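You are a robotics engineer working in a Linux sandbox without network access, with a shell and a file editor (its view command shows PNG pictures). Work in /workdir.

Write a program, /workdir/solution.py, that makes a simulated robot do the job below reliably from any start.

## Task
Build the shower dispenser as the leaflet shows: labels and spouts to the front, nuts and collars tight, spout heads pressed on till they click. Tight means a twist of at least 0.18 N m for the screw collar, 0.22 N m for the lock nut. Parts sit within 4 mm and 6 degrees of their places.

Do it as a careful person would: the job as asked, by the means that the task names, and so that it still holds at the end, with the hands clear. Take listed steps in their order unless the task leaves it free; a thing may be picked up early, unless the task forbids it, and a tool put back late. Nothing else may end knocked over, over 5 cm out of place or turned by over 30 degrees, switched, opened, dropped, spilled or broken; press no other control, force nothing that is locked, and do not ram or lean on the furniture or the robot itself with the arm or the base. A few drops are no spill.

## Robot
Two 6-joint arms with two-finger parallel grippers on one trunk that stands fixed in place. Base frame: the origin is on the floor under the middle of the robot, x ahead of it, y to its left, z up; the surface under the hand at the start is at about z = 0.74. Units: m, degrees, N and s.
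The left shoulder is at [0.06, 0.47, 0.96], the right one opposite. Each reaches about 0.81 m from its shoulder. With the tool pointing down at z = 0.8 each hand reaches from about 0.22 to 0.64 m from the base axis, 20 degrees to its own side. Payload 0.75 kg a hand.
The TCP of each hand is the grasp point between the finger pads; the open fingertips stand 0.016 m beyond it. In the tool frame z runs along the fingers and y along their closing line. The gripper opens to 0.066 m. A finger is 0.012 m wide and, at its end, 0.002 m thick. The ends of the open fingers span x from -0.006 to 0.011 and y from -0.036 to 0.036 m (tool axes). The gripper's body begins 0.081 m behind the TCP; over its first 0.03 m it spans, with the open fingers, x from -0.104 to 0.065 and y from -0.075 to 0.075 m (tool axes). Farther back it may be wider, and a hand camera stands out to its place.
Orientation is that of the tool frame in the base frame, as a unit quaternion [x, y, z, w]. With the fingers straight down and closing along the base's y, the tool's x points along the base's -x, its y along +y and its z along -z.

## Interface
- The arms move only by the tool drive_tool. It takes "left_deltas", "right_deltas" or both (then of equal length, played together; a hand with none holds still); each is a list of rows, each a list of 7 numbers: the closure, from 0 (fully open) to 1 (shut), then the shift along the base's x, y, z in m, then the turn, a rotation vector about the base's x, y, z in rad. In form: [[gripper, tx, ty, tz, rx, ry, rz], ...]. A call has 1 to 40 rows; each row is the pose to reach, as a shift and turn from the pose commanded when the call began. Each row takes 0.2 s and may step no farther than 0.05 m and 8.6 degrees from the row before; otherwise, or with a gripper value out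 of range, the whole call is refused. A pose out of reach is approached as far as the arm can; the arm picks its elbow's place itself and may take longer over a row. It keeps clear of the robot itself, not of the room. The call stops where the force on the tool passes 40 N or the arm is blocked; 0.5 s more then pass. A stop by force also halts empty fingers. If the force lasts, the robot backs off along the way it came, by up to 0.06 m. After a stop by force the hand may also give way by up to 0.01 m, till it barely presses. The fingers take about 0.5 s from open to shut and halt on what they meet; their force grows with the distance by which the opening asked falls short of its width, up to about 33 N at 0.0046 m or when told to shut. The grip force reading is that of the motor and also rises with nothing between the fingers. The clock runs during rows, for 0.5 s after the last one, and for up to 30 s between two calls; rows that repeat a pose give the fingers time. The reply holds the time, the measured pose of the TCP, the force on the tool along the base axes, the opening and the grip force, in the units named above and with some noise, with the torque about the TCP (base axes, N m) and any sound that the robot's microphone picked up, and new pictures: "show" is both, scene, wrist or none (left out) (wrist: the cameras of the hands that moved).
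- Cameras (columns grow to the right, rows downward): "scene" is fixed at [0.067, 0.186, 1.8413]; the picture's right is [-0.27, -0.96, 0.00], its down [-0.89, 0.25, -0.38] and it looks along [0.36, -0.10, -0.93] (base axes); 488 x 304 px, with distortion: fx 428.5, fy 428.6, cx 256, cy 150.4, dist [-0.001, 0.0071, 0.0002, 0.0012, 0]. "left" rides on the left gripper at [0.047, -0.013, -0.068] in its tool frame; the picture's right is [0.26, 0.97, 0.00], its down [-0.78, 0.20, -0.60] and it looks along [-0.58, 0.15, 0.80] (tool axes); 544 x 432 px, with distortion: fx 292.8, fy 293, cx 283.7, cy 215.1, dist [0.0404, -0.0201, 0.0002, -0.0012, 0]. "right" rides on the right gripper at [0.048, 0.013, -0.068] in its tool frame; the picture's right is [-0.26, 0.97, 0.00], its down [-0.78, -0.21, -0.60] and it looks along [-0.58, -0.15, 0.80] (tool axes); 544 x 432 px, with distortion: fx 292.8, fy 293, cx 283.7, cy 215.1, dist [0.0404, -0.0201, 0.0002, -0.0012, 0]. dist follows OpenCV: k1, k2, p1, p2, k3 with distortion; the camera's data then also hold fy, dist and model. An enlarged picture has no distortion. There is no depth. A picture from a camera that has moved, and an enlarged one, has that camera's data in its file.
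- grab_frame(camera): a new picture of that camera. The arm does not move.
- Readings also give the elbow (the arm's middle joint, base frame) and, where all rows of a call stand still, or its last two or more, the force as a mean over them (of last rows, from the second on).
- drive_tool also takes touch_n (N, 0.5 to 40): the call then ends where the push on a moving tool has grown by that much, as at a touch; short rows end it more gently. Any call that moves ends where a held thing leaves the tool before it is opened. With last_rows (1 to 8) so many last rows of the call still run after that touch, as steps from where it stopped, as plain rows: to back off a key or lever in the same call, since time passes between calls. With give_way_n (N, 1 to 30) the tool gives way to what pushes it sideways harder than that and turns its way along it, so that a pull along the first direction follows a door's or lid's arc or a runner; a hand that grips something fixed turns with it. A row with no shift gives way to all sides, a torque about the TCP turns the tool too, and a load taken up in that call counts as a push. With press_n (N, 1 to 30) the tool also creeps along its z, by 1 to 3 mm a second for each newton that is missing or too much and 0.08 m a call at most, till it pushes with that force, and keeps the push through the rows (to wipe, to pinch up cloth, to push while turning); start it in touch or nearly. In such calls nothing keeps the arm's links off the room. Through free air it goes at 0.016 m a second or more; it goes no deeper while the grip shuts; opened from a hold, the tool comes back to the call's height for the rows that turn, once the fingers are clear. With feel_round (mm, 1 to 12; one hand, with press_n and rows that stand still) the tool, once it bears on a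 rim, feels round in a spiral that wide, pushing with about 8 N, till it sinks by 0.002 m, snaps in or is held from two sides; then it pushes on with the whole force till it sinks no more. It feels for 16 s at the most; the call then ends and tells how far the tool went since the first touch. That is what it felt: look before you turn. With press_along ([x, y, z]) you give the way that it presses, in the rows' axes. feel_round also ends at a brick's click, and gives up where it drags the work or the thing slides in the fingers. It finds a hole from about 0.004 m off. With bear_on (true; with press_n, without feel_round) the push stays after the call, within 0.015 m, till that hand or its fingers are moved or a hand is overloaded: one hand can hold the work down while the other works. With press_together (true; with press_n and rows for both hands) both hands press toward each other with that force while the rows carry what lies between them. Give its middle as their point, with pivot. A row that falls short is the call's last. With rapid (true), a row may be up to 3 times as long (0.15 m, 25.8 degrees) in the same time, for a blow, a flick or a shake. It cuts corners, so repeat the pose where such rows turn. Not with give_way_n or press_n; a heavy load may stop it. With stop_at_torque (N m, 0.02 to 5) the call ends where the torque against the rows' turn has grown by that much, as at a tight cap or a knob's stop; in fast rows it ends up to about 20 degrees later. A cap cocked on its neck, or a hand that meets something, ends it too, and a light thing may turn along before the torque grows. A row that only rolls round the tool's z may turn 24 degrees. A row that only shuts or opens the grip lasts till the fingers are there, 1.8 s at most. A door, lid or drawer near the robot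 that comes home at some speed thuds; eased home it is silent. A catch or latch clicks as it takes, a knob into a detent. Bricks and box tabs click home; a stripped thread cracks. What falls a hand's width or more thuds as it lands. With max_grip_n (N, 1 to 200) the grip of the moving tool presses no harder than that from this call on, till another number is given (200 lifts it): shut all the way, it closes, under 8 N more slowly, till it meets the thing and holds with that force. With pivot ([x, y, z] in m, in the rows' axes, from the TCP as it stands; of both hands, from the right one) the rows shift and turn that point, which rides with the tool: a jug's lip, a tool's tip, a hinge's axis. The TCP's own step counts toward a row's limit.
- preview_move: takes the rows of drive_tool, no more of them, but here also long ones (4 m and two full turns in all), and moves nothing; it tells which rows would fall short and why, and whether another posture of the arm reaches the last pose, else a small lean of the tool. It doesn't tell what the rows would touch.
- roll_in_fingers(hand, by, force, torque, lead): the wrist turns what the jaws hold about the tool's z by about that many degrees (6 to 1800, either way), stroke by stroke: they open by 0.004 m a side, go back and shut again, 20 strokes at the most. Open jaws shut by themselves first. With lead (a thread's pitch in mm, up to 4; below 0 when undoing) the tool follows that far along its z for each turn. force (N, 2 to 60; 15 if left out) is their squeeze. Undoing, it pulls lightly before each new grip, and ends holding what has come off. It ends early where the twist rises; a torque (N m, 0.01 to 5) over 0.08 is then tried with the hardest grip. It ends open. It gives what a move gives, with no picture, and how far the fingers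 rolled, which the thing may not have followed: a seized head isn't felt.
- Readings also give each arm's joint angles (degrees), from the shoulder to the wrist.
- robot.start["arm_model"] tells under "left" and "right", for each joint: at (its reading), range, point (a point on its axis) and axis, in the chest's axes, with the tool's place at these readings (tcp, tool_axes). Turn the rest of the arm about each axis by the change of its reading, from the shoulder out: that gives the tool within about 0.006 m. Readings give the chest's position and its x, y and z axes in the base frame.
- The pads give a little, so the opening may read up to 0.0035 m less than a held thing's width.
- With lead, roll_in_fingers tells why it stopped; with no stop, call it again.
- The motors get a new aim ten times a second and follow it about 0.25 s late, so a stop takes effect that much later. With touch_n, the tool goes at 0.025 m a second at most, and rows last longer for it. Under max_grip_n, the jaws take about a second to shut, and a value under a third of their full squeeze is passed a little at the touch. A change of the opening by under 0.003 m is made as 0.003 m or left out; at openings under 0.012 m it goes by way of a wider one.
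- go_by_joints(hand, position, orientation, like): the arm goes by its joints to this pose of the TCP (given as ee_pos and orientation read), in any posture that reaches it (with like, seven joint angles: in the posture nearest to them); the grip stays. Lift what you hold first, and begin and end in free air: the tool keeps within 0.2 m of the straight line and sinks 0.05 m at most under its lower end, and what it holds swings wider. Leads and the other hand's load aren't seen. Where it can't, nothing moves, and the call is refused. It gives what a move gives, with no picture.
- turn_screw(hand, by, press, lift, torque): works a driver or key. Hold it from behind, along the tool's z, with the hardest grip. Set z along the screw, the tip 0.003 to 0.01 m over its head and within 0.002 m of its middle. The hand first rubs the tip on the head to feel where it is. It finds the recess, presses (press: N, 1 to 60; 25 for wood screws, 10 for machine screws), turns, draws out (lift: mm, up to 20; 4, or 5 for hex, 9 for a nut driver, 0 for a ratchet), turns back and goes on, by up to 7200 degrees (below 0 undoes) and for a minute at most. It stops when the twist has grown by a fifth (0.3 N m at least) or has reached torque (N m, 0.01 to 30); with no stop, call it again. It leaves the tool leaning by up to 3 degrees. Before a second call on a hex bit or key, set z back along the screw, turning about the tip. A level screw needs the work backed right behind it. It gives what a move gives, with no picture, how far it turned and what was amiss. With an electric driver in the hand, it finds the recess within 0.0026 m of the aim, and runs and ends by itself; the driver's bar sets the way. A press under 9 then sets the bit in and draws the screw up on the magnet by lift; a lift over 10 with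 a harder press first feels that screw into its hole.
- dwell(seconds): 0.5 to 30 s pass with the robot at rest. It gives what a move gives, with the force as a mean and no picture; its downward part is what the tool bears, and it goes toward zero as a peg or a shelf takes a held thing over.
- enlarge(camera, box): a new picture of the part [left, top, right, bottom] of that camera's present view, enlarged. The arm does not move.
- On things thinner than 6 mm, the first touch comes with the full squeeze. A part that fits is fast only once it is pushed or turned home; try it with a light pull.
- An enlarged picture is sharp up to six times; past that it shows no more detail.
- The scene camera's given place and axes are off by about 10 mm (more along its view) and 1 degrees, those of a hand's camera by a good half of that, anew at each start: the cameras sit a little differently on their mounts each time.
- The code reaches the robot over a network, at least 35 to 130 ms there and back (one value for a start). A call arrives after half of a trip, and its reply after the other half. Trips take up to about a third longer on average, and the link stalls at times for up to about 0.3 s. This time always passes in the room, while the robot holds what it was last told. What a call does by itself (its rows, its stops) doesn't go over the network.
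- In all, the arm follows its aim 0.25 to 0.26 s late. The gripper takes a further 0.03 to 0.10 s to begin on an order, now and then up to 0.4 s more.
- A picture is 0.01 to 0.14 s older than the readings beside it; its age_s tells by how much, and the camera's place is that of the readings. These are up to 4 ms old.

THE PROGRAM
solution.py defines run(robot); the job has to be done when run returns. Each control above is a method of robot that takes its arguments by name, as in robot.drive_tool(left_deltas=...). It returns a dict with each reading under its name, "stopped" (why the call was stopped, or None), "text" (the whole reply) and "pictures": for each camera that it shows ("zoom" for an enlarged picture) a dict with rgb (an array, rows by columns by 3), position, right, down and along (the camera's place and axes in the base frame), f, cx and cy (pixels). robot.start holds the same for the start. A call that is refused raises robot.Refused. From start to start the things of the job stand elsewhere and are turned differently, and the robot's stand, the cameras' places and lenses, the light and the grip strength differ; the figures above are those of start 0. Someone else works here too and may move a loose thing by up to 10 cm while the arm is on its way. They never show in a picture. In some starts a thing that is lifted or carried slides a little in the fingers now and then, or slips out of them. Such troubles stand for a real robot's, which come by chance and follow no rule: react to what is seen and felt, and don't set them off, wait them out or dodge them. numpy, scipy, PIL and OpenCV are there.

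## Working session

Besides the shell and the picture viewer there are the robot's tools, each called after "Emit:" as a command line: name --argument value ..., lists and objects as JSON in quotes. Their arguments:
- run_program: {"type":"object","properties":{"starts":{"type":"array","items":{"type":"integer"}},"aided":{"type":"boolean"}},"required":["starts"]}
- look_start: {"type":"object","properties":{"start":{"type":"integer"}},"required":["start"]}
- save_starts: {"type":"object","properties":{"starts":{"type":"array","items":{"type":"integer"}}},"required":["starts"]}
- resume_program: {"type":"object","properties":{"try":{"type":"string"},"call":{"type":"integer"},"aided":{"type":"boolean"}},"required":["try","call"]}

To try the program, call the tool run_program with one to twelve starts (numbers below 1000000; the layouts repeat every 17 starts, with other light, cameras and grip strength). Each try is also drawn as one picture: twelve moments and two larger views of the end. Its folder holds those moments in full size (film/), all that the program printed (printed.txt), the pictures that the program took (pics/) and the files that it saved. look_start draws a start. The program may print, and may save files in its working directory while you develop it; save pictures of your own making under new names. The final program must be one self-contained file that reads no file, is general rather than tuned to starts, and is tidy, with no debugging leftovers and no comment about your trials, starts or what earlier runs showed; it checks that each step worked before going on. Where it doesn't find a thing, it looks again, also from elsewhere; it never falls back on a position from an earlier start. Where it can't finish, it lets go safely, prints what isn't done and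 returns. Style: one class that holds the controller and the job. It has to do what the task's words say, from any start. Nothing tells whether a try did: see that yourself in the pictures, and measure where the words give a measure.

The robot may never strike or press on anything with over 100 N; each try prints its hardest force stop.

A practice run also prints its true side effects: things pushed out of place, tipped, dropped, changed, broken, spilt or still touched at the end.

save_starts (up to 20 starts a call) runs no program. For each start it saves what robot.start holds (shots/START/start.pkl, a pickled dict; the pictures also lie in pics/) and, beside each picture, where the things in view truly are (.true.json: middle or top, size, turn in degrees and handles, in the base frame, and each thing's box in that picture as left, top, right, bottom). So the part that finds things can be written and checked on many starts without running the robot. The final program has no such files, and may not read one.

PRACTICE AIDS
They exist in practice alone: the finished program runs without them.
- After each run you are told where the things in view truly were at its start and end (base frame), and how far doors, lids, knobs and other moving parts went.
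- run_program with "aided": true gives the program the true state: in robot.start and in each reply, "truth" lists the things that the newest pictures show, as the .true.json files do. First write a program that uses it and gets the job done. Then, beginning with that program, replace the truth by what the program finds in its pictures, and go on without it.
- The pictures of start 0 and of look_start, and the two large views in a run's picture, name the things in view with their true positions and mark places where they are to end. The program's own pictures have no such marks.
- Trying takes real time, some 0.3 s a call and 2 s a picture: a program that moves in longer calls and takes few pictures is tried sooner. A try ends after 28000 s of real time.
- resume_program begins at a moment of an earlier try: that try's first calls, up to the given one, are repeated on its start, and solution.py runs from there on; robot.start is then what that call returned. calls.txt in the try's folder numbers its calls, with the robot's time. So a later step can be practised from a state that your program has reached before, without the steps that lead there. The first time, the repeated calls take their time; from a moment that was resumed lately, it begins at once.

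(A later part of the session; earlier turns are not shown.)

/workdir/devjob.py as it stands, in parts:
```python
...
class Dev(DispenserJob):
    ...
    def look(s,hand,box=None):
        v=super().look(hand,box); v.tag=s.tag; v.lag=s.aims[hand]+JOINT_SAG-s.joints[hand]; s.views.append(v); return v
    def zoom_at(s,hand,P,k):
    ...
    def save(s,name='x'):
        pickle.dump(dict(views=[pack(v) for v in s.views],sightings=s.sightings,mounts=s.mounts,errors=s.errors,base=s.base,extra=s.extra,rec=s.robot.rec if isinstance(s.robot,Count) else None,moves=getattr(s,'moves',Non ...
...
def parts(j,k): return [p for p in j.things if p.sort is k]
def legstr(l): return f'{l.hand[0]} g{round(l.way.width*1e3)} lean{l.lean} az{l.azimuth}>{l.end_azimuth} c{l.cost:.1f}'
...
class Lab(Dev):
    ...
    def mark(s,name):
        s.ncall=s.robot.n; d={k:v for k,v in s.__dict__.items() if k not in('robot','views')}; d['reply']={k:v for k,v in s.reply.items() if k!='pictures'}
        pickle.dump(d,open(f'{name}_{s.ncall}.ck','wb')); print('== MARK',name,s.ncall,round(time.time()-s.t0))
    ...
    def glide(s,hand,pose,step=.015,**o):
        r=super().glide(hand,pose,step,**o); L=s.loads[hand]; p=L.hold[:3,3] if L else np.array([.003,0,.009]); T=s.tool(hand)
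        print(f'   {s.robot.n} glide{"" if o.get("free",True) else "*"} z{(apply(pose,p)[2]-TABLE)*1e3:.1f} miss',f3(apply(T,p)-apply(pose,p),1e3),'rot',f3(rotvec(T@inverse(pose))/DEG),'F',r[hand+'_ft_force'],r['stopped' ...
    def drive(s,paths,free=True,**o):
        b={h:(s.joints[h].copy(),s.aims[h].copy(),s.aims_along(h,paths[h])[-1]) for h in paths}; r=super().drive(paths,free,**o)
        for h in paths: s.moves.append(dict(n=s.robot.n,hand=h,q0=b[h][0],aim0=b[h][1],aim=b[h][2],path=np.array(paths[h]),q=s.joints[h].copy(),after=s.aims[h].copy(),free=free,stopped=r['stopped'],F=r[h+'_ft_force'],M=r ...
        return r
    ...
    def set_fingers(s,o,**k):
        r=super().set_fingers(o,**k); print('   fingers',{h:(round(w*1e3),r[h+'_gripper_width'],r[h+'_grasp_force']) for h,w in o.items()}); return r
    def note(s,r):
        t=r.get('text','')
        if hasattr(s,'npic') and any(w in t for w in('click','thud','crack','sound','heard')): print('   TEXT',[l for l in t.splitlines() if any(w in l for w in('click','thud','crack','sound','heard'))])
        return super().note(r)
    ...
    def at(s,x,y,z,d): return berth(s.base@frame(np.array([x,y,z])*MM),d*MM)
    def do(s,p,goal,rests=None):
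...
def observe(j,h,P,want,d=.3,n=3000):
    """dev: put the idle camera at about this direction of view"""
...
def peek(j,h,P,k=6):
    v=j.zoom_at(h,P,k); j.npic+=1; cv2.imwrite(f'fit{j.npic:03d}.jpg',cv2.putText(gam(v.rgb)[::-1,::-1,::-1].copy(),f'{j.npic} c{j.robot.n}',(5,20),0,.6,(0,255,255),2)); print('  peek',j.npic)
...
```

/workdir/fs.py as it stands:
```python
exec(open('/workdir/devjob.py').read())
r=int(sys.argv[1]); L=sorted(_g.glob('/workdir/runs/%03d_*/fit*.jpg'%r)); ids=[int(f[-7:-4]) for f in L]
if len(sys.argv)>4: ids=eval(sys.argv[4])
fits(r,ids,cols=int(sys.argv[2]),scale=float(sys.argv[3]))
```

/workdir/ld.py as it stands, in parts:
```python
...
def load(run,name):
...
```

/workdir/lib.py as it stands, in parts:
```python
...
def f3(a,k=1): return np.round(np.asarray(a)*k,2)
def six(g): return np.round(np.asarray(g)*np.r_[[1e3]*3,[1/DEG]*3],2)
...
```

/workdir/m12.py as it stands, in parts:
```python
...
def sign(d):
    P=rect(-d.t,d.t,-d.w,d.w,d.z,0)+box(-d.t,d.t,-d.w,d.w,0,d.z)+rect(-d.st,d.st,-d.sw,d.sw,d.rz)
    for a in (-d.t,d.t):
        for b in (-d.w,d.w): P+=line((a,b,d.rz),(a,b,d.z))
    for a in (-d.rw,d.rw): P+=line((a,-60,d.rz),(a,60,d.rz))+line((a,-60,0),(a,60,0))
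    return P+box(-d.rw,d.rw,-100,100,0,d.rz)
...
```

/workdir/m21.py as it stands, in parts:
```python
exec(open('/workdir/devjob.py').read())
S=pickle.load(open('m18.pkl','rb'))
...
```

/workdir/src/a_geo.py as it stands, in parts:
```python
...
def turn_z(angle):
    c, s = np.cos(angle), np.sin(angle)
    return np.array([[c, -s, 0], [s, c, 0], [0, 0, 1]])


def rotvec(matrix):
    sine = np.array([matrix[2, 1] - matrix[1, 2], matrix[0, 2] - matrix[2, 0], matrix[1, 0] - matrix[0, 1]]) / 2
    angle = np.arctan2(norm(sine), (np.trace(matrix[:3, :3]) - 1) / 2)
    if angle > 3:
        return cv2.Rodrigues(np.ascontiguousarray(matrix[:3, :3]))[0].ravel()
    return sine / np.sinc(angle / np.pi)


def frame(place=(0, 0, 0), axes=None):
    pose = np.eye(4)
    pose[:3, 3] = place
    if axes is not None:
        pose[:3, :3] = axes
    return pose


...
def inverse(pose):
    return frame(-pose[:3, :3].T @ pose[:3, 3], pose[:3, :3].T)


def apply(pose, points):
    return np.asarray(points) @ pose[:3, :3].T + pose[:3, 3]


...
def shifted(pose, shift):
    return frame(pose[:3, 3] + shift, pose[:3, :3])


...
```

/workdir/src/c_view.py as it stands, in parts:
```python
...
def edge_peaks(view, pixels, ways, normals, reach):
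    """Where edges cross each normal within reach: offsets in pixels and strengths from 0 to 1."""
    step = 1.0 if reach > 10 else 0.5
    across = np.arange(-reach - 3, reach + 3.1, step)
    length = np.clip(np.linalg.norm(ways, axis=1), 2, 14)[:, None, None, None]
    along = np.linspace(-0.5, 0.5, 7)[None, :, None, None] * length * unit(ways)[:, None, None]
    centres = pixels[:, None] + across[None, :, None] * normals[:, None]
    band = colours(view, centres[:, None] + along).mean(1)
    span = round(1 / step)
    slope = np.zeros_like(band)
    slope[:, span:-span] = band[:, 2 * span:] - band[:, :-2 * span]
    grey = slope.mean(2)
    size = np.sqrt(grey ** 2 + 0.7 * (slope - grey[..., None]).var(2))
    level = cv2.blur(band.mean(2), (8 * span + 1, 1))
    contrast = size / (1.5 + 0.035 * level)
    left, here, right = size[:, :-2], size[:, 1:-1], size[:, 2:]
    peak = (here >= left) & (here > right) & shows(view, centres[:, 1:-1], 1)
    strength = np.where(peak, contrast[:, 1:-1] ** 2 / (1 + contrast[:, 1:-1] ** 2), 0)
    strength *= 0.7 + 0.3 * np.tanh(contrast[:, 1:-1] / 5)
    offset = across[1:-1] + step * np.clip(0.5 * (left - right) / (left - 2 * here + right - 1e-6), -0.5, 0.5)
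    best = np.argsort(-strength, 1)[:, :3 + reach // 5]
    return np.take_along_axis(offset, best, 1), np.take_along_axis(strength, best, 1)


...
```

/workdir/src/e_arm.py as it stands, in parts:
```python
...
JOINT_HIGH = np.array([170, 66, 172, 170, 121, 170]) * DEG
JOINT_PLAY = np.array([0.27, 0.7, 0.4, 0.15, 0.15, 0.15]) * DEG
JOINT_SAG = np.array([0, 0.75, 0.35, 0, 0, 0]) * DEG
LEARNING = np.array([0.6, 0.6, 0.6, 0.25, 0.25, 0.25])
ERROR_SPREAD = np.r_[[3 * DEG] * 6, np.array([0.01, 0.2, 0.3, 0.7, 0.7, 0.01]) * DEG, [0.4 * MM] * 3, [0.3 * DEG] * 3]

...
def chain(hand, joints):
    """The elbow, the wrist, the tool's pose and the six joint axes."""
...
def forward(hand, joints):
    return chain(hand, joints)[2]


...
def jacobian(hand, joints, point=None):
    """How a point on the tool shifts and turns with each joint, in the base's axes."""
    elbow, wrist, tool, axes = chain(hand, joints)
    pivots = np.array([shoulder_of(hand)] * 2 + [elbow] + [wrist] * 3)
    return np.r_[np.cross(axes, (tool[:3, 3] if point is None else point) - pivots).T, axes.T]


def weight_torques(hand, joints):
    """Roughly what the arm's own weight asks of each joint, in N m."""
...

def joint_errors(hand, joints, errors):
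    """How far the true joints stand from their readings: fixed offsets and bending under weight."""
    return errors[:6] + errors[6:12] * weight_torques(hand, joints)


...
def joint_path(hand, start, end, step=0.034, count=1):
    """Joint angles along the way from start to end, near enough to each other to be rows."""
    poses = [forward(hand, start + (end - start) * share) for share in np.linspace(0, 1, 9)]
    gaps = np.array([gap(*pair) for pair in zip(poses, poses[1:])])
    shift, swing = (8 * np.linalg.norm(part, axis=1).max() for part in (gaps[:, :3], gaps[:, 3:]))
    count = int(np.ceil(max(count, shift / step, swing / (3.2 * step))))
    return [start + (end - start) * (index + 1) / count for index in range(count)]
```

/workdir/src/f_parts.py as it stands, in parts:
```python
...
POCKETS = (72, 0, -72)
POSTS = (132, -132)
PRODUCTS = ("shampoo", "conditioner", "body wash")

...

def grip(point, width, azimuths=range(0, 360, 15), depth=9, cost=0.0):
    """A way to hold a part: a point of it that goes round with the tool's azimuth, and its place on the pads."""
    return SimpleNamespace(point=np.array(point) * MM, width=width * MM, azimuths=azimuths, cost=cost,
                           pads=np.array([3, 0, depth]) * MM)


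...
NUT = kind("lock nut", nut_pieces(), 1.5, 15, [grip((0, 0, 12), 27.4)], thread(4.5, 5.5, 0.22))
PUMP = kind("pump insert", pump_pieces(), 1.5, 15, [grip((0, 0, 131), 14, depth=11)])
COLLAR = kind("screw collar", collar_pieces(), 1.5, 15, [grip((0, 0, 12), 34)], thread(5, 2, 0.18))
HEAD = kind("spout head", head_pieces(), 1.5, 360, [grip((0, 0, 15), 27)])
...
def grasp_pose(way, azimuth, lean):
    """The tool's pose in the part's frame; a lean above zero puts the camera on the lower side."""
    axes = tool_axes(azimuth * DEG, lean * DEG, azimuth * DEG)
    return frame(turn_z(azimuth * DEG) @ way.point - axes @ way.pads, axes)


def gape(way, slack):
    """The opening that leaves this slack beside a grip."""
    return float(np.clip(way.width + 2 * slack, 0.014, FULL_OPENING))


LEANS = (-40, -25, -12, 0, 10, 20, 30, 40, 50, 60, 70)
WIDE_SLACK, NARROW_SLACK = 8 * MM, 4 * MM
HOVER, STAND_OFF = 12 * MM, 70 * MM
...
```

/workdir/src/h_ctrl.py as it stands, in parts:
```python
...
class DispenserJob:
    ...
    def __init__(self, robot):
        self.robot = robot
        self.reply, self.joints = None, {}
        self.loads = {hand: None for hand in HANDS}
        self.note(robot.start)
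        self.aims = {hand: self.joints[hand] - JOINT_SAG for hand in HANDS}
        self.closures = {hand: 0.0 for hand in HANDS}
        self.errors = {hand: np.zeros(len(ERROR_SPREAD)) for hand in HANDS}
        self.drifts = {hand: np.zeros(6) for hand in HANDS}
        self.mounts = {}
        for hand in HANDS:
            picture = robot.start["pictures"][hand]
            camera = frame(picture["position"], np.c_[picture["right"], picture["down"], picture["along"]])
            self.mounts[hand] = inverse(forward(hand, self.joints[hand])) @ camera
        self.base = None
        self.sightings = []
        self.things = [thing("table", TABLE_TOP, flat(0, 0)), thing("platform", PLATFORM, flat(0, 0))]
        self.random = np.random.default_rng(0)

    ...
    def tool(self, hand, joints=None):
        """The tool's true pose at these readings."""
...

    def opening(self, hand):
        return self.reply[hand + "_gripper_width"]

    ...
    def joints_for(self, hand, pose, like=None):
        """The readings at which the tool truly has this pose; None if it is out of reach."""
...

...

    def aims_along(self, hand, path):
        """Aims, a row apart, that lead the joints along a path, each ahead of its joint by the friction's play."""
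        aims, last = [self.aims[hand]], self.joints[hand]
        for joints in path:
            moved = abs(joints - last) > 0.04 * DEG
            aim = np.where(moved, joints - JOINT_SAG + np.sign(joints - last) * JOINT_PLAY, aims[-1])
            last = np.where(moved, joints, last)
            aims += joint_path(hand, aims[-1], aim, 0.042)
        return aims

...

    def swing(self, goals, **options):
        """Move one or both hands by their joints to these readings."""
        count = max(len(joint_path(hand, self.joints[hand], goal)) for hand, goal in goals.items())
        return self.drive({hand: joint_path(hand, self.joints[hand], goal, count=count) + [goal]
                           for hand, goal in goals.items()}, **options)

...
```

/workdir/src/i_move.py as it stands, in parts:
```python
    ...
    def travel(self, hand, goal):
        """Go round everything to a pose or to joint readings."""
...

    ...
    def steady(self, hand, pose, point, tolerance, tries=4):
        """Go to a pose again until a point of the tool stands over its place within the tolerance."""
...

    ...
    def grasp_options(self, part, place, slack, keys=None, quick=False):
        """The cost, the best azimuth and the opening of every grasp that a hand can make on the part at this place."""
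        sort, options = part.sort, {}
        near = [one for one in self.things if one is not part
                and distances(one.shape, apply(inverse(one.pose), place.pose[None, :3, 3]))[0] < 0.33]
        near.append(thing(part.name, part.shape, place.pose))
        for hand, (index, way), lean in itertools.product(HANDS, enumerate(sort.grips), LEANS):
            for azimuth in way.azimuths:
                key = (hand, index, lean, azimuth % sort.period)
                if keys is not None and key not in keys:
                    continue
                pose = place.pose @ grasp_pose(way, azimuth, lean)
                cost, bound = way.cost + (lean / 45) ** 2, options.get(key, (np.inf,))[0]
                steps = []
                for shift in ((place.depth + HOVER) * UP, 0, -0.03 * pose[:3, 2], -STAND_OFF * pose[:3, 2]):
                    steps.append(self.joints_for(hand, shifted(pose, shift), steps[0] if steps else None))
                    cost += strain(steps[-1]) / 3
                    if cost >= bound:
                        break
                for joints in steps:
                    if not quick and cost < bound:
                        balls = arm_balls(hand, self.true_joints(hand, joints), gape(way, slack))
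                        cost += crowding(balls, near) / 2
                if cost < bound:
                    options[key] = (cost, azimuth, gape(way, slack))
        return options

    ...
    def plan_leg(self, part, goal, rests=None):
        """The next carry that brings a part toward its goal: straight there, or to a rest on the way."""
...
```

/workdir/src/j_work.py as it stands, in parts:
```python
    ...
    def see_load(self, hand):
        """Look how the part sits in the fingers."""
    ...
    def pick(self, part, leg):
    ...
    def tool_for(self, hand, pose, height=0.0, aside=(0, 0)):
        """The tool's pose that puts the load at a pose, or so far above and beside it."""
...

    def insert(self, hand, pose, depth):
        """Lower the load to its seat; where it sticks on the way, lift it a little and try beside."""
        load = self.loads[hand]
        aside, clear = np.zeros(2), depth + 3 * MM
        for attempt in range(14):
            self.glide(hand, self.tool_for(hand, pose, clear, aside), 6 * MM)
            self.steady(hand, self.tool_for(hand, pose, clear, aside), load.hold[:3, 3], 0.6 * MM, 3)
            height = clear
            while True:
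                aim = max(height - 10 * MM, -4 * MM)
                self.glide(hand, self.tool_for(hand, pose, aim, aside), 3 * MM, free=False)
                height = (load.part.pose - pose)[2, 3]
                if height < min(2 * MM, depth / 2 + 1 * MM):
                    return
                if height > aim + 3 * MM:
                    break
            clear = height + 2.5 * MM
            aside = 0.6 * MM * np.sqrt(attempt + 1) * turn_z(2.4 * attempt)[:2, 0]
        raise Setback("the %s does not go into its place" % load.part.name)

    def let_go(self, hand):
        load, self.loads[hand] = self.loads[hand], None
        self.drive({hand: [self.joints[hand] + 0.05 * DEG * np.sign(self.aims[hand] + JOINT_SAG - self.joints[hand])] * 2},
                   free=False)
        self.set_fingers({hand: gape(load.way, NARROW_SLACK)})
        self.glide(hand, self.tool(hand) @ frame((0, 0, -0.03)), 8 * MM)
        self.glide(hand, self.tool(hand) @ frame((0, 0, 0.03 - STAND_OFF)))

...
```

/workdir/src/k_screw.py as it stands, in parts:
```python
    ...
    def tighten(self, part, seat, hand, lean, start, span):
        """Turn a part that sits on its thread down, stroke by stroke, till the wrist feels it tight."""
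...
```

```bash
cd /workdir; python3 - <<'E'
p='/workdir/src/e_arm.py'; s=open(p).read()
s=s.replace('''JOINT_PLAY = np.array([0.27, 0.7, 0.4, 0.15, 0.15, 0.15]) * DEG
JOINT_SAG = np.array([0, 0.75, 0.35, 0, 0, 0]) * DEG
LEARNING = np.array([0.6, 0.6, 0.6, 0.25, 0.25, 0.25])
''','''JOINT_PLAY = np.array([[0.28, 0.22, 0.15, 0.1, 0.08, 0.15], [0, 0.06, 0.055, 0, 0, 0]]) * DEG
JOINT_SAG = np.array([[0, 0.21, 0, 0, 0, 0], [0, 0.13, 0.13, 0.5, 0.4, 0]]) * DEG
STIFFNESS = np.array([60, 200, 190, 15, 37, 10])
SINKING_FRICTION = np.array([1.0, 0.8])
LEARNING = np.array([0.3, 0.35, 0.3, 0.2, 0.25, 0.15])
''')
s=s.replace('''def joint_errors(''','''def slackness(hand, joints):
    """How far each joint sags below its aim, and by how much friction lets it stop short."""
    weight = weight_torques(hand, joints)
    return JOINT_SAG[0] + JOINT_SAG[1] * weight, JOINT_PLAY[0] + JOINT_PLAY[1] * abs(weight)


def joint_errors(''')
open(p,'w').write(s)
p='/workdir/src/h_ctrl.py'; s=open(p).read()
s=s.replace("self.joints[hand] - JOINT_SAG for hand in HANDS}","self.joints[hand] - slackness(hand, self.joints[hand])[0] for hand in HANDS}")
a=s.index("    def aims_along"); b=s.index("    def swing")
s=s[:a]+'''    def aims_along(self, hand, path, lead):
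        """Aims, a row apart, that lead the joints along a path, each ahead of its joint by the friction's play."""
        aims, last = [self.aims[hand]], self.joints[hand]
        for joints in path:
            sag, play = slackness(hand, joints)
            moved, rest = abs(joints - last) > 0.04 * DEG, joints - sag + lead
            aim = np.where(moved, rest + np.sign(joints - last) * play, np.clip(aims[-1], rest - play, rest + play))
            last = np.where(moved, joints, last)
            aims += joint_path(hand, aims[-1], aim, 0.042)
        return aims

    def drive(self, paths, free=True, lead=0.0, **options):
        """Follow paths of joint readings; free says that the hands end up touching nothing."""
        aims = {hand: self.aims_along(hand, path, lead) for hand, path in paths.items()}
        length = max(len(each) for each in aims.values())
        for first in range(0, length - 1, 40):
            for hand, each in aims.items():
                poses = [forward(hand, aim) for aim in (each + each[-1:] * (length - len(each)))[first:first + 41]]
                options[hand + "_deltas"] = [
                    [self.closures[hand], *(pose - poses[0])[:3, 3].tolist(), *rotvec(pose @ inverse(poses[0])).tolist()]
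                    for pose in poses[1:]]
            reply = self.note(self.robot.drive_tool(**options))
            if reply["stopped"]:
                break
        for hand, path in paths.items():
            sag, play = slackness(hand, self.joints[hand])
            aim = aims[hand][-1] + free * LEARNING * (self.joints[hand] - path[-1])
            play = 0 if reply["stopped"] else play + 0.5 * DEG if free else np.pi
            self.aims[hand] = np.clip(aim, self.joints[hand] - sag - play, self.joints[hand] - sag + play)
        return reply

    def push(self, hand):
        """How hard the hand bears down, by what the shoulder and the elbow feel beyond their friction."""
        joints = self.joints[hand]
        felt = np.r_[self.reply[hand + "_ft_force"], self.reply[hand + "_moment"]]
        torques = felt @ jacobian(hand, joints, chain(hand, joints)[1])
        levers = np.maximum(-jacobian(hand, joints)[2, 1:3], 0.15)
        return float(((-torques[1:3] - SINKING_FRICTION) / levers).max())

'''+s[b:]
open(p,'w').write(s)
p='/workdir/src/j_work.py'; s=open(p).read()
s=s.replace('''                height = (load.part.pose - pose)[2, 3]
                if height < min(2 * MM, depth / 2 + 1 * MM):
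                    return
                if height > aim + 3 * MM:
                    break
''','''                height = (load.part.pose - pose)[2, 3]
                if height < min(2 * MM, depth / 2 + 1 * MM):
                    return
                if self.push(hand) > 2.5:
                    break
''').replace('''            height = clear
            while True:
                aim = max(height - 10 * MM, -4 * MM)
''','''            height = aim = clear
            while aim > -12 * MM:
                aim = min(max(height - 10 * MM, -3 * MM), aim - 2 * MM)
''').replace('''        self.drive({hand: [self.joints[hand] + 0.05 * DEG * np.sign(self.aims[hand] + JOINT_SAG - self.joints[hand])] * 2},
                   free=False)
''','')
open(p,'w').write(s)
p='/workdir/devjob.py'; s=open(p).read()
s=s.replace("v.lag=s.aims[hand]+JOINT_SAG-s.joints[hand]; ","").replace("def drive(s,paths,free=True,**o):","def drive(s,paths,free=True,lead=0.,**o):").replace("s.aims_along(h,paths[h])[-1]) for h in paths}; r=super().drive(paths,free,**o)","s.aims_along(h,paths[h],lead)[-1]) for h in paths}; r=super().drive(paths,free,lead,**o)")
s=s.replace("'F',r[hand+'_ft_force'],r['stopped'] or ''); return r","'push %.1f'%s.push(hand),r['stopped'] or ''); return r")
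open(p,'w').write(s)
p='/workdir/src/c_view.py'; s=open(p).read()
s=s.replace("(1.5 + 0.035 * level)","(1.5 + 0.018 * level)")
open(p,'w').write(s)
p='/workdir/src/f_parts.py'; s=open(p).read()
s=s.replace("def grip(point, width, azimuths=range(0, 360, 15), depth=9, cost=0.0):","def grip(point, width, azimuths=range(0, 360, 15), depth=9, cost=0.0, least_lean=-90):").replace("cost=cost,\n                           pads","cost=cost,\n                           leans=[lean for lean in LEANS if lean >= least_lean], pads")
s=s.replace("LEANS = (-40, -25, -12, 0, 10, 20, 30, 40, 50, 60, 70)\n","").replace("PRODUCTS = (","LEANS = (-40, -25, -12, 0, 10, 20, 30, 40, 50, 60, 70)\nPRODUCTS = (")
s=s.replace("14, depth=11)","14, depth=11, least_lean=-12)")
open(p,'w').write(s)
p='/workdir/src/i_move.py'; s=open(p).read()
s=s.replace('''        for hand, (index, way), lean in itertools.product(HANDS, enumerate(sort.grips), LEANS):
            for azimuth in way.azimuths:''','''        for hand, (index, way) in itertools.product(HANDS, enumerate(sort.grips)):
            for lean, azimuth in itertools.product(way.leans, way.azimuths):''')
open(p,'w').write(s)
E
grep -n "MARK" runs/022_start0/log.txt; cat > solution.py <<'E'
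exec(open('/workdir/devjob.py').read())
def run(robot):
    j=Lab(robot,'/workdir/runs/022_start0/pump_insert_634.ck')
    try:
        j.do(parts(j,PUMP)[2],j.at(0,POCKETS[2],18.4,119))
        print([(t.name,f3(t.pose[:3,3],1e3)) for t in j.things if t.sort in(NUT,COLLAR,HEAD,PUMP)])
        p=parts(j,COLLAR)[1]; goal=j.at(0,POCKETS[2],125+7,40); l=j.plan_leg(p,goal); print(legstr(l),l.span); h=l.hand
        j.pick(p,l); pose=goal.pose@frame(axes=turn_z((l.end_azimuth-l.azimuth)*DEG)); j.travel(h,j.tool_for(h,pose,goal.depth+HOVER)); j.see_load(h)
        P=apply(goal.pose,(0,0,.012)); observe(j,'left',P,(.9,-.4,-.1),.25); j.extra['leg']=l; j.mark('over')
        j.steady(h,j.tool_for(h,pose,.042),j.loads[h].hold[:3,3],.0006,4); peek(j,'left',P,4)
        for z in (35,28,20,14,8,4,0,-4,-8,-11):
            j.glide(h,j.tool_for(h,pose,z*MM),3*MM,free=False)
            if z in(28,8,0,-8,-11): peek(j,'left',P,5)
            if j.push(h)>6: break
        peek(j,'left',P,5); j.mark('on')
    finally: j.save()
E
```

```text
38:== MARK pump_insert 587 67
76:== MARK pump_insert 625 129
89:== MARK pump_insert 634 143
```

Emit:
resume_program --try "runs/022_start0" --call 634

```text
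start 0: the program ran to its end; ended at 1067 s after 42 calls; force stops 0; side effects: dp collar1 is still touched; picture: runs/025_start0/film.png
truly, at the start (base frame, m): shampoo flask middle [0.588, 0.272, 0.805], turned -104.0 degrees; shampoo sign middle [0.489, 0.234, 0.761], turned -92.0 degrees; pump insert middle [0.506, -0.152, 0.824], turned -86.0 degrees; conditioner flask middle [0.513, 0.137, 0.805], turned -35.0 degrees; conditioner sign middle [0.495, 0.374, 0.761], turned -92.0 degrees; pump insert middle [0.51, -0.212, 0.824], turned -86.0 degrees; body wash flask middle [0.433, 0.513, 0.805], turned -67.0 degrees; body wash sign middle [0.492, 0.304, 0.761], turned -92.0 degrees; pump insert middle [0.514, -0.271, 0.824], turned -86.0 degrees; locking yoke middle [0.251, 0.011, 0.754], turned -93.0 degrees; drip pan middle [0.34, 0.317, 0.749], turned -92.0 degrees; drip grid middle [0.226, 0.327, 0.754], turned -77.0 degrees; screw collar middle [0.391, -0.139, 0.749], turned -87.0 degrees; spout head middle [0.311, -0.209, 0.751], turned -127.0 degrees; screw collar middle [0.4, -0.295, 0.749], turned -59.0 degrees; spout head middle [0.278, -0.281, 0.751], turned -98.0 degrees
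truly, at the end (base frame, m): shampoo flask middle [0.439, 0.103, 0.811], turned -91.0 degrees; shampoo sign middle [0.396, 0.101, 0.779], turned -90.0 degrees; pump insert middle [0.439, 0.102, 0.835], turned 15.0 degrees; conditioner flask middle [0.438, 0.031, 0.811], turned -89.0 degrees; conditioner sign middle [0.397, 0.029, 0.779], turned -90.0 degrees; pump insert middle [0.438, 0.03, 0.835], turned 28.0 degrees; body wash flask middle [0.439, -0.041, 0.811], turned -92.0 degrees; body wash sign middle [0.396, -0.042, 0.779], turned -89.0 degrees; pump insert middle [0.513, -0.272, 0.824], turned -86.0 degrees; locking yoke middle [0.437, 0.031, 0.854], turned -90.0 degrees; drip pan middle [0.359, 0.03, 0.755], turned 90.0 degrees; drip grid middle [0.361, 0.03, 0.764], turned 90.0 degrees; screw collar middle [0.391, -0.139, 0.749], turned -87.0 degrees; spout head middle [0.311, -0.209, 0.751], turned -127.0 degrees; screw collar middle [0.439, -0.041, 0.879], turned 120.0 degrees; spout head middle [0.278, -0.281, 0.751], turned -98.0 degrees
```

```bash
cd /workdir; cut -c1-470 runs/025_start0/log.txt; python3 fs.py 25 4 .6
```

```text
pump insert r g14 lean-12 az120>255 c1.1
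   fingers {'right': (30, 0.0296, 0.0)}
  fit#79 pump insert rest share 0.29 n167 [-2.4  -2.5   0.05 -0.   -0.04 -0.  ]
 SETBACK the pump insert is not where it was
pump insert r g14 lean-12 az120>255 c1.1
   fingers {'right': (30, 0.0296, 0.0)}
  fit#80 pump insert rest share 0.16 n167 [-0.3   3.54  0.01 -0.02  0.    0.  ]
 SETBACK the pump insert is not where it was
pump insert r g14 lean-12 az120>255 c1.1
   fingers {'right': (30, 0.0296, 0.0)}
  fit#81 pump insert rest share 0.15 n168 [-7.58  0.64  0.09 -0.   -0.03 -0.  ]
 SETBACK the pump insert is not where it was
== MARK pump_insert 643 10
[('pump insert', array([434.36, 102.02, 758.55])), ('pump insert', array([432.87,  30.01, 758.32])), ('pump insert', array([ 514., -271.,  748.])), ('screw collar', array([ 391., -139.,  740.])), ('spout head', array([ 324.18, -218.93,  740.  ])), ('screw collar', array([ 400., -295.,  740.])), ('spout head', array([ 294.34, -283.3 ,  740.  ])), ('lock nut', array([ 233., -210.,  740.])), ('lock nut', array([ 431.82, -102.27,  856.3 ])), ('screw collar', array([ 437
r g34 lean10 az270>120 c2.8 150
   fingers {'right': (50, 0.0496, 0.0)}
  fit#82 screw collar rest share 0.67 n156 [-4.8   3.53  0.28  0.02 -0.01  0.  ]
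   647 glide z36.9 miss [1.19 1.94 2.45] rot [-0.08  0.03 -0.01] push 0.4 
   648 glide z12.3 miss [-0.4   1.42  0.89] rot [ 0.06  0.25 -0.24] push 1.8 
   649 glide z12.3 miss [-0.58  1.33  0.79] rot [ 0.04  0.27 -0.24] push 0.5 
   650 glide z12.3 miss [-0.63  1.06  0.62] rot [ 0.04  0.3  -0.29] push 0.7 
   fingers {'right': (0, 0.0331, 32.9)}
   652 glide z12.1 miss [-0.73 -0.23 -1.83] rot [ 0.05  0.27 -0.16] push 0.4 
  fit#83 screw collar held share 0.78 n112 [ 0.27  0.2  -0.26 -0.05 -0.19 -0.01]
  fit#84 screw collar held share 0.87 n112 [ 0.01 -0.03  0.05  0.23 -0.28 -0.04]
== MARK over 657 37
   658 glide z174.0 miss [-0.29 -0.9  -1.91] rot [ 0.02  0.12 -0.18] push -0.3 
   659 glide z174.0 miss [ 0.13 -1.14 -1.59] rot [-0.12 -0.13 -0.12] push 0.8 
   660 glide z174.0 miss [ 1.03 -0.11  1.22] rot [ 0.01 -0.14  0.07] push -0.2 
   661 glide z174.0 miss [0.52 0.24 0.2 ] rot [ 0.11 -0.08 -0.06] push -2.4 
  peek 85
   663 glide* z167.0 miss [0.35 0.26 1.9 ] rot [ 0.14 -0.12  0.18] push -1.6 
   664 glide* z160.0 miss [-0.63 -0.58 -2.87] rot [-0.16  0.12 -0.07] push -0.1 
  peek 86
   666 glide* z152.0 miss [-0.52 -0.55 -0.36] rot [-0.12  0.07 -0.04] push 0.2 
   667 glide* z146.0 miss [-0.35 -0.4   0.9 ] rot [-0.07  0.   -0.09] push 0.1 
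   668 glide* z140.0 miss [0.08 0.1  1.85] rot [ 0.05 -0.14 -0.14] push 0.9 
  peek 87
   670 glide* z136.0 miss [0.24 0.16 1.  ] rot [-0.06 -0.04 -0.23] push 1.1 
   671 glide* z132.0 miss [-0.06  0.12  1.25] rot [-0.12  0.01 -0.19] push 0.9 
  peek 88
   673 glide* z128.0 miss [0.41 0.55 2.34] rot [ 0.1  -0.24 -0.03] push 5.3 
   674 glide* z124.0 miss [0.82 0.87 6.2 ] rot [ 0.2  -0.34 -0.06] push 6.6 
  peek 89
  peek 90
== MARK on 676 55
```

View /workdir/v/a.png

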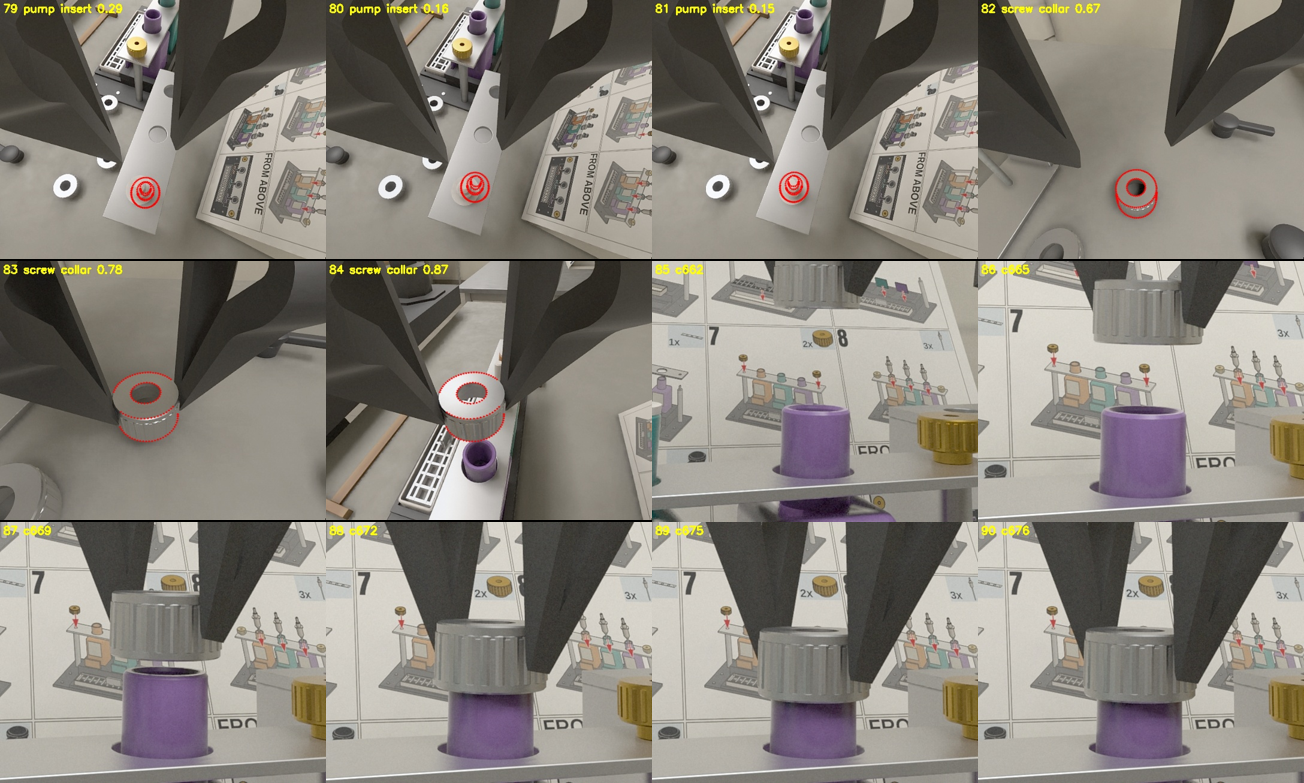

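```bash
cd /workdir; sed -i 's/least_lean=-12/least_lean=10/; s/thread(5, 2, 0.18)/thread(5, 3, 0.18)/' src/f_parts.py; cat > solution.py <<'E'
exec(open('/workdir/devjob.py').read())
def run(robot):
    j=Lab(robot,'/workdir/runs/022_start0/pump_insert_634.ck')
    try:
        j.do(parts(j,PUMP)[2],j.at(0,POCKETS[2],18.4,119))
        p=parts(j,COLLAR)[1]; goal=j.at(0,POCKETS[2],130.3,40); l=j.plan_leg(p,goal); print(legstr(l),l.span); h=l.hand
        j.pick(p,l); pose=goal.pose@frame(axes=turn_z((l.end_azimuth-l.azimuth)*DEG)); j.travel(h,j.tool_for(h,pose,goal.depth+HOVER)); j.see_load(h)
        P=apply(goal.pose,(0,0,.012)); observe(j,'left',P,(.9,-.4,-.1),.25); j.extra['leg']=l; j.mark('over')
        j.insert(h,pose,goal.depth); peek(j,'left',P,5); j.mark('on')
        print('twist',j.twist(h,shifted(goal.pose,-.003*UP),grasp_pose(l.way,0,l.lean),l.end_azimuth,l.end_azimuth-l.span),j.push(h)); peek(j,'left',P,5)
        j.loads[h]=None; p.pose=goal.pose
        j.set_fingers({h:gape(l.way,NARROW_SLACK)}); j.twist(h,goal.pose,grasp_pose(l.way,0,l.lean),l.end_azimuth-l.span,l.end_azimuth)
        tw=j.twist
        def twist(*a,**k):
            r=tw(*a,**k)
            if abs(a[3]-a[4])>10 and j.closures[h]<1: peek(j,'left',P,5)
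            return r
        j.twist=twist
        print(j.tighten(p,shifted(goal.pose,-.005*UP),h,l.lean,l.end_azimuth,l.span)); del j.twist; peek(j,'left',P,5); j.mark('tight')
    finally: j.save()
E
```

```text
(no output)
```

Emit:
resume_program --try "runs/022_start0" --call 634

```text
start 0: the program ran to its end; ended at 1187 s after 83 calls; force stops 0; side effects: none; picture: runs/026_start0/film.png
truly, at the start (base frame, m): shampoo flask middle [0.588, 0.272, 0.805], turned -104.0 degrees; shampoo sign middle [0.489, 0.234, 0.761], turned -92.0 degrees; pump insert middle [0.506, -0.152, 0.824], turned -86.0 degrees; conditioner flask middle [0.513, 0.137, 0.805], turned -35.0 degrees; conditioner sign middle [0.495, 0.374, 0.761], turned -92.0 degrees; pump insert middle [0.51, -0.212, 0.824], turned -86.0 degrees; body wash flask middle [0.433, 0.513, 0.805], turned -67.0 degrees; body wash sign middle [0.492, 0.304, 0.761], turned -92.0 degrees; pump insert middle [0.514, -0.271, 0.824], turned -86.0 degrees; locking yoke middle [0.251, 0.011, 0.754], turned -93.0 degrees; drip pan middle [0.34, 0.317, 0.749], turned -92.0 degrees; drip grid middle [0.226, 0.327, 0.754], turned -77.0 degrees; screw collar middle [0.391, -0.139, 0.749], turned -87.0 degrees; spout head middle [0.311, -0.209, 0.751], turned -127.0 degrees; screw collar middle [0.4, -0.295, 0.749], turned -59.0 degrees; spout head middle [0.278, -0.281, 0.751], turned -98.0 degrees
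truly, at the end (base frame, m): shampoo flask middle [0.439, 0.103, 0.811], turned -91.0 degrees; shampoo sign middle [0.396, 0.101, 0.779], turned -90.0 degrees; pump insert middle [0.439, 0.102, 0.835], turned 15.0 degrees; conditioner flask middle [0.438, 0.031, 0.811], turned -89.0 degrees; conditioner sign middle [0.397, 0.029, 0.779], turned -90.0 degrees; pump insert middle [0.438, 0.03, 0.835], turned 28.0 degrees; body wash flask middle [0.438, -0.042, 0.811], turned -92.0 degrees; body wash sign middle [0.396, -0.042, 0.779], turned -89.0 degrees; pump insert middle [0.438, -0.042, 0.835], turned 60.0 degrees; locking yoke middle [0.437, 0.031, 0.854], turned -90.0 degrees; drip pan middle [0.359, 0.03, 0.755], turned 90.0 degrees; drip grid middle [0.361, 0.03, 0.764], turned 90.0 degrees; screw collar middle [0.391, -0.139, 0.749], turned -87.0 degrees; spout head middle [0.311, -0.209, 0.751], turned -127.0 degrees; screw collar middle [0.438, -0.042, 0.873], turned 109.0 degrees; spout head middle [0.278, -0.281, 0.751], turned -98.0 degrees
```

```bash
cd /workdir; cut -c1-170 runs/026_start0/log.txt | grep -v "fingers\|peek"; python3 fs.py 26 5 .5
```

```text
pump insert r g14 lean20 az285>75 c1.3
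  fit#79 pump insert rest share 0.40 n156 [-7.84 -2.24  0.    0.04 -0.07  0.  ]
   638 glide z164.4 miss [ 1.82  2.7  -0.7 ] rot [0.11 0.21 0.3 ] push -0.0 
   639 glide z140.9 miss [-0.38  1.22  0.49] rot [0.01 0.35 0.24] push 1.3 
   640 glide z140.9 miss [ 0.03 -0.88 -0.35] rot [-0.    0.38  0.06] push -4.1 
   642 glide z139.2 miss [-0.02  0.69 -1.02] rot [0.12 0.14 0.18] push 0.6 
  fit#80 pump insert held share 0.60 n235 [ 0.47  0.86  0.07 -0.15  0.63  0.12]
  fit#81 pump insert held share 0.63 n237 [-0.03  0.02  0.15 -0.06 -0.27  0.02]
   646 glide z140.4 miss [ 0.18 -0.78 -1.07] rot [-0.17  0.12  0.21] push -1.4 
   647 glide z140.4 miss [ 1.4  -1.15 -1.21] rot [-0.05 -0.36  0.02] push -0.5 
   648 glide z140.4 miss [0.94 0.16 0.11] rot [-0.05 -0.25 -0.08] push -0.0 
   649 glide z140.4 miss [0.46 0.41 0.15] rot [-0.07 -0.14  0.05] push 0.5 
   650 glide* z130.4 miss [-0.07 -0.61 -0.53] rot [-0.27  0.   -0.05] push -0.2 
   651 glide* z119.9 miss [-0.28 -1.27 -0.45] rot [-0.26 -0.   -0.14] push -0.2 
   652 glide* z109.4 miss [-1.27 -1.49 -4.02] rot [-0.21  0.14 -0.13] push -0.5 
   653 glide* z95.4 miss [-0.55 -1.42  0.36] rot [-0.19  0.01 -0.25] push 0.4 
   654 glide* z85.8 miss [-0.44 -1.67  0.6 ] rot [-0.21  0.01 -0.18] push 1.0 
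   655 glide* z76.4 miss [ 0.72 -0.86  1.56] rot [-0.11 -0.05 -0.38] push 1.1 
   656 glide* z67.9 miss [ 0.83 -1.    1.65] rot [-0.13 -0.07 -0.35] push 0.4 
   657 glide* z59.6 miss [ 0.84 -1.36  0.31] rot [-0.19  0.02 -0.54] push 1.0 
   658 glide* z49.9 miss [ 0.83 -1.81  0.82] rot [-0.25 -0.03 -0.44] push 1.4 
   659 glide* z40.7 miss [ 0.64 -1.41  1.45] rot [-0.12 -0.17 -0.03] push 0.5 
   660 glide* z32.2 miss [ 0.85 -1.81  2.13] rot [-0.03 -0.31 -0.16] push 1.2 
   661 glide* z24.3 miss [ 1.13 -1.    1.14] rot [ 0.01 -0.29 -0.15] push 1.5 
   662 glide* z15.4 miss [ 1.4  -0.46  2.67] rot [ 0.21 -0.41 -0.28] push 2.7 
   664 glide z177.2 miss [-1.47  0.99  0.33] rot [-0.18 -0.04  0.45] push -1.7 
   665 glide z215.1 miss [-0.28 -0.54 -0.24] rot [-0.19 -0.11  0.2 ] push -5.2 
  fit#82 pump insert rest share 0.62 n168 [-0.89  0.59 -0.1  -0.04  0.04 -0.  ]
 result [-0.89  0.59 -0.1   0.    0.   -0.  ]
== MARK pump_insert 666 40
r g34 lean10 az270>120 c2.8 150
  fit#83 screw collar rest share 0.65 n156 [-5.09  3.65  0.12  0.02  0.   -0.  ]
   670 glide z36.7 miss [0.85 2.72 0.78] rot [ 0.18 -0.21 -0.  ] push 0.2 
   671 glide z12.1 miss [-2.01 -1.5  -0.58] rot [-0.29  0.34 -0.09] push 0.2 
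   672 glide z12.1 miss [-0.96 -1.08 -0.76] rot [-0.16  0.07 -0.01] push 0.1 
   673 glide z12.1 miss [-0.79 -0.99 -0.66] rot [-0.15  0.04 -0.01] push 0.3 
   675 glide z12.7 miss [0.76 0.77 1.  ] rot [ 0.3  -0.18 -0.22] push -3.6 
  fit#84 screw collar held share 0.75 n113 [-0.65  0.17 -0.4   0.03 -0.33  0.01]
  fit#85 screw collar held share 0.92 n113 [-0.02 -0.01  0.13  0.02 -0.11 -0.  ]
== MARK over 680 68
   681 glide z173.3 miss [0.58 0.   0.08] rot [-0.09 -0.15  0.12] push 1.3 
   682 glide* z163.3 miss [0.87 0.76 2.51] rot [-0.02 -0.1   0.11] push -2.3 
   683 glide* z155.8 miss [0.94 1.11 2.68] rot [ 0.04 -0.16 -0.01] push -2.0 
   684 glide* z148.5 miss [0.92 1.07 3.43] rot [ 0.06 -0.21 -0.01] push -1.5 
   685 glide* z141.9 miss [1.14 1.1  3.48] rot [ 0.15 -0.32 -0.04] push -1.4 
   686 glide* z135.4 miss [0.73 0.17 3.85] rot [ 0.08 -0.18  0.03] push 2.2 
   687 glide* z129.3 miss [0.78 0.44 1.64] rot [-0.    0.17 -0.07] push 2.5 
== MARK on 688 78
twist 0.1129538294691204 0.9116054648115736
   run 150 0.14 0.0333 None
   run 150 0.1 0.0333 None
   run 150 0.09 0.0336 None
   run 144 -0.17 0.0325 stopped in row 25 (right hand): the torque grew by the amount asked; the commanded pose is now the measured one
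   713 glide z139.6 miss [ 0.    0.15 -1.18] rot [ 0.22 -0.38 -0.05] push 0.9 
   tight [0.34]
0.3351487201185116
== MARK tight 717 150
```

View /workdir/v/a.png

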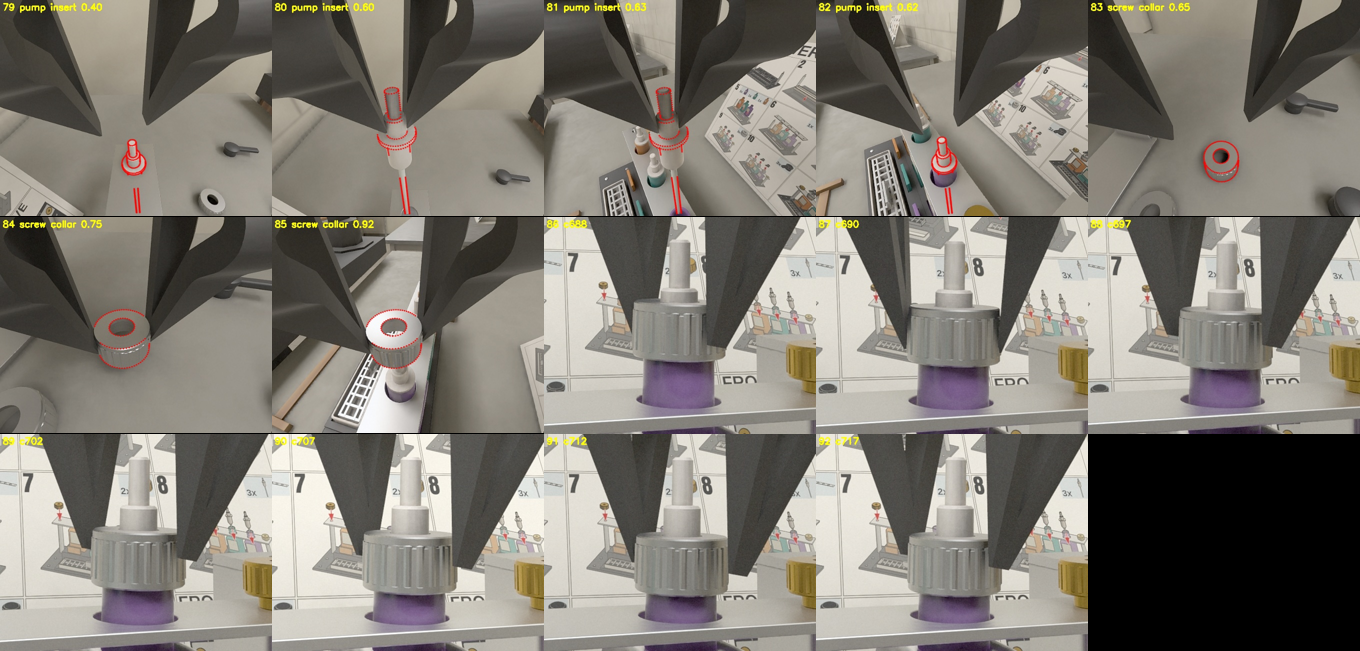

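```bash
cd /workdir; sed -i 's/thread(5, 3, 0.18)/thread(6.2, 2.1, 0.18)/' src/f_parts.py; python3 - <<'E'
p='/workdir/src/h_ctrl.py'; s=open(p).read()
s=s.replace('''            moved, rest = abs(joints - last) > 0.04 * DEG, joints - sag + lead
            aim = np.where(moved, rest + np.sign(joints - last) * play, np.clip(aims[-1], rest - play, rest + play))
''','''            way, rest = np.where(abs(lead) > 0.2 * DEG, lead, joints - last), joints - sag + lead
            moved = abs(way) > 0.04 * DEG
            aim = np.where(moved, rest + np.sign(way) * play, np.clip(aims[-1], rest - play, rest + play))
''')
open(p,'w').write(s)
E
cat > solution.py <<'E'
exec(open('/workdir/devjob.py').read())
def run(robot):
    j=Lab(robot,'/workdir/runs/026_start0/tight_717.ck')
    try:
        h='right'; l=j.extra['leg']; seat=j.at(0,POCKETS[2],124,0).pose; c=parts(j,COLLAR)[1]; c.pose=seat; P=apply(seat,(0,0,.035))
        j.set_fingers({h:0}); print([(round(j.twist(h,seat,grasp_pose(l.way,0,l.lean),a,a-4),2),j.opening(h)) for a in range(116,50,-4)]); j.set_fingers({h:.042}); peek(j,'left',P,4)
        j.glide(h,shifted(j.tool(h),(0,0,.07)))
        p=parts(j,HEAD)[0]; goal=j.at(0,POCKETS[2],160,12); l=j.plan_leg(p,goal); print(legstr(l))
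        j.pick(p,l); pose=goal.pose; j.travel(h,j.tool_for(h,pose,goal.depth+HOVER)); j.see_load(h); j.extra['leg']=l; j.mark('over')
        j.steady(h,j.tool_for(h,pose,.014),j.loads[h].hold[:3,3],.0006,4); peek(j,'left',P,4)
        for z in (10,7,4,1,-2,-5,-8):
            j.glide(h,j.tool_for(h,pose,z*MM),3*MM,free=False); peek(j,'left',P,4)
            if j.push(h)>3: break
        j.mark('on')
        for f in (5,10,15,20,25):
            T=j.tool_for(h,pose,(p.pose-pose)[2,3]); q=j.joints_for(h,T,j.joints[h])
            r=j.drive({h:[q]*3},free=False,lead=-f*jacobian(h,q,p.pose[:3,3])[2]/STIFFNESS); print(f,six(gap(pose,p.pose)),'push',j.push(h),r[h+'_ft_force'],r['stopped'],r['text'].splitlines()[-1]); peek(j,'left',P,4)
    finally: j.save()
E
```

```text
(no output)
```

Emit:
resume_program --try "runs/026_start0" --call 716

```text
start 0: the program ran to its end; ended at 1242 s after 54 calls; force stops 0; side effects: dp head0 is still touched; dp collar1 is still touched; picture: runs/027_start0/film.png
truly, at the start (base frame, m): shampoo flask middle [0.588, 0.272, 0.805], turned -104.0 degrees; shampoo sign middle [0.489, 0.234, 0.761], turned -92.0 degrees; pump insert middle [0.506, -0.152, 0.824], turned -86.0 degrees; conditioner flask middle [0.513, 0.137, 0.805], turned -35.0 degrees; conditioner sign middle [0.495, 0.374, 0.761], turned -92.0 degrees; pump insert middle [0.51, -0.212, 0.824], turned -86.0 degrees; body wash flask middle [0.433, 0.513, 0.805], turned -67.0 degrees; body wash sign middle [0.492, 0.304, 0.761], turned -92.0 degrees; pump insert middle [0.514, -0.271, 0.824], turned -86.0 degrees; locking yoke middle [0.251, 0.011, 0.754], turned -93.0 degrees; drip pan middle [0.34, 0.317, 0.749], turned -92.0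 degrees; drip grid middle [0.226, 0.327, 0.754], turned -77.0 degrees; screw collar middle [0.391, -0.139, 0.749], turned -87.0 degrees; spout head middle [0.311, -0.209, 0.751], turned -127.0 degrees; screw collar middle [0.4, -0.295, 0.749], turned -59.0 degrees; spout head middle [0.278, -0.281, 0.751], turned -98.0 degrees
truly, at the end (base frame, m): shampoo flask middle [0.439, 0.103, 0.811], turned -91.0 degrees; shampoo sign middle [0.396, 0.101, 0.779], turned -90.0 degrees; pump insert middle [0.439, 0.102, 0.835], turned 15.0 degrees; conditioner flask middle [0.438, 0.031, 0.811], turned -89.0 degrees; conditioner sign middle [0.397, 0.029, 0.779], turned -90.0 degrees; pump insert middle [0.438, 0.03, 0.835], turned 28.0 degrees; body wash flask middle [0.436, -0.042, 0.812], turned -90.0 degrees; body wash sign middle [0.396, -0.042, 0.779], turned -89.0 degrees; pump insert middle [0.436, -0.042, 0.835], turned 60.0 degrees; locking yoke middle [0.437, 0.031, 0.854], turned -90.0 degrees; drip pan middle [0.359, 0.03, 0.755], turned 90.0 degrees; drip grid middle [0.361, 0.03, 0.764], turned 90.0 degrees; screw collar middle [0.391, -0.139, 0.749], turned -87.0 degrees; spout head middle [0.418, -0.042, 0.91], turned -91.0 degrees; screw collar middle [0.435, -0.042, 0.874], turned 106.0 degrees; spout head middle [0.278, -0.281, 0.751], turned -98.0 degrees
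```

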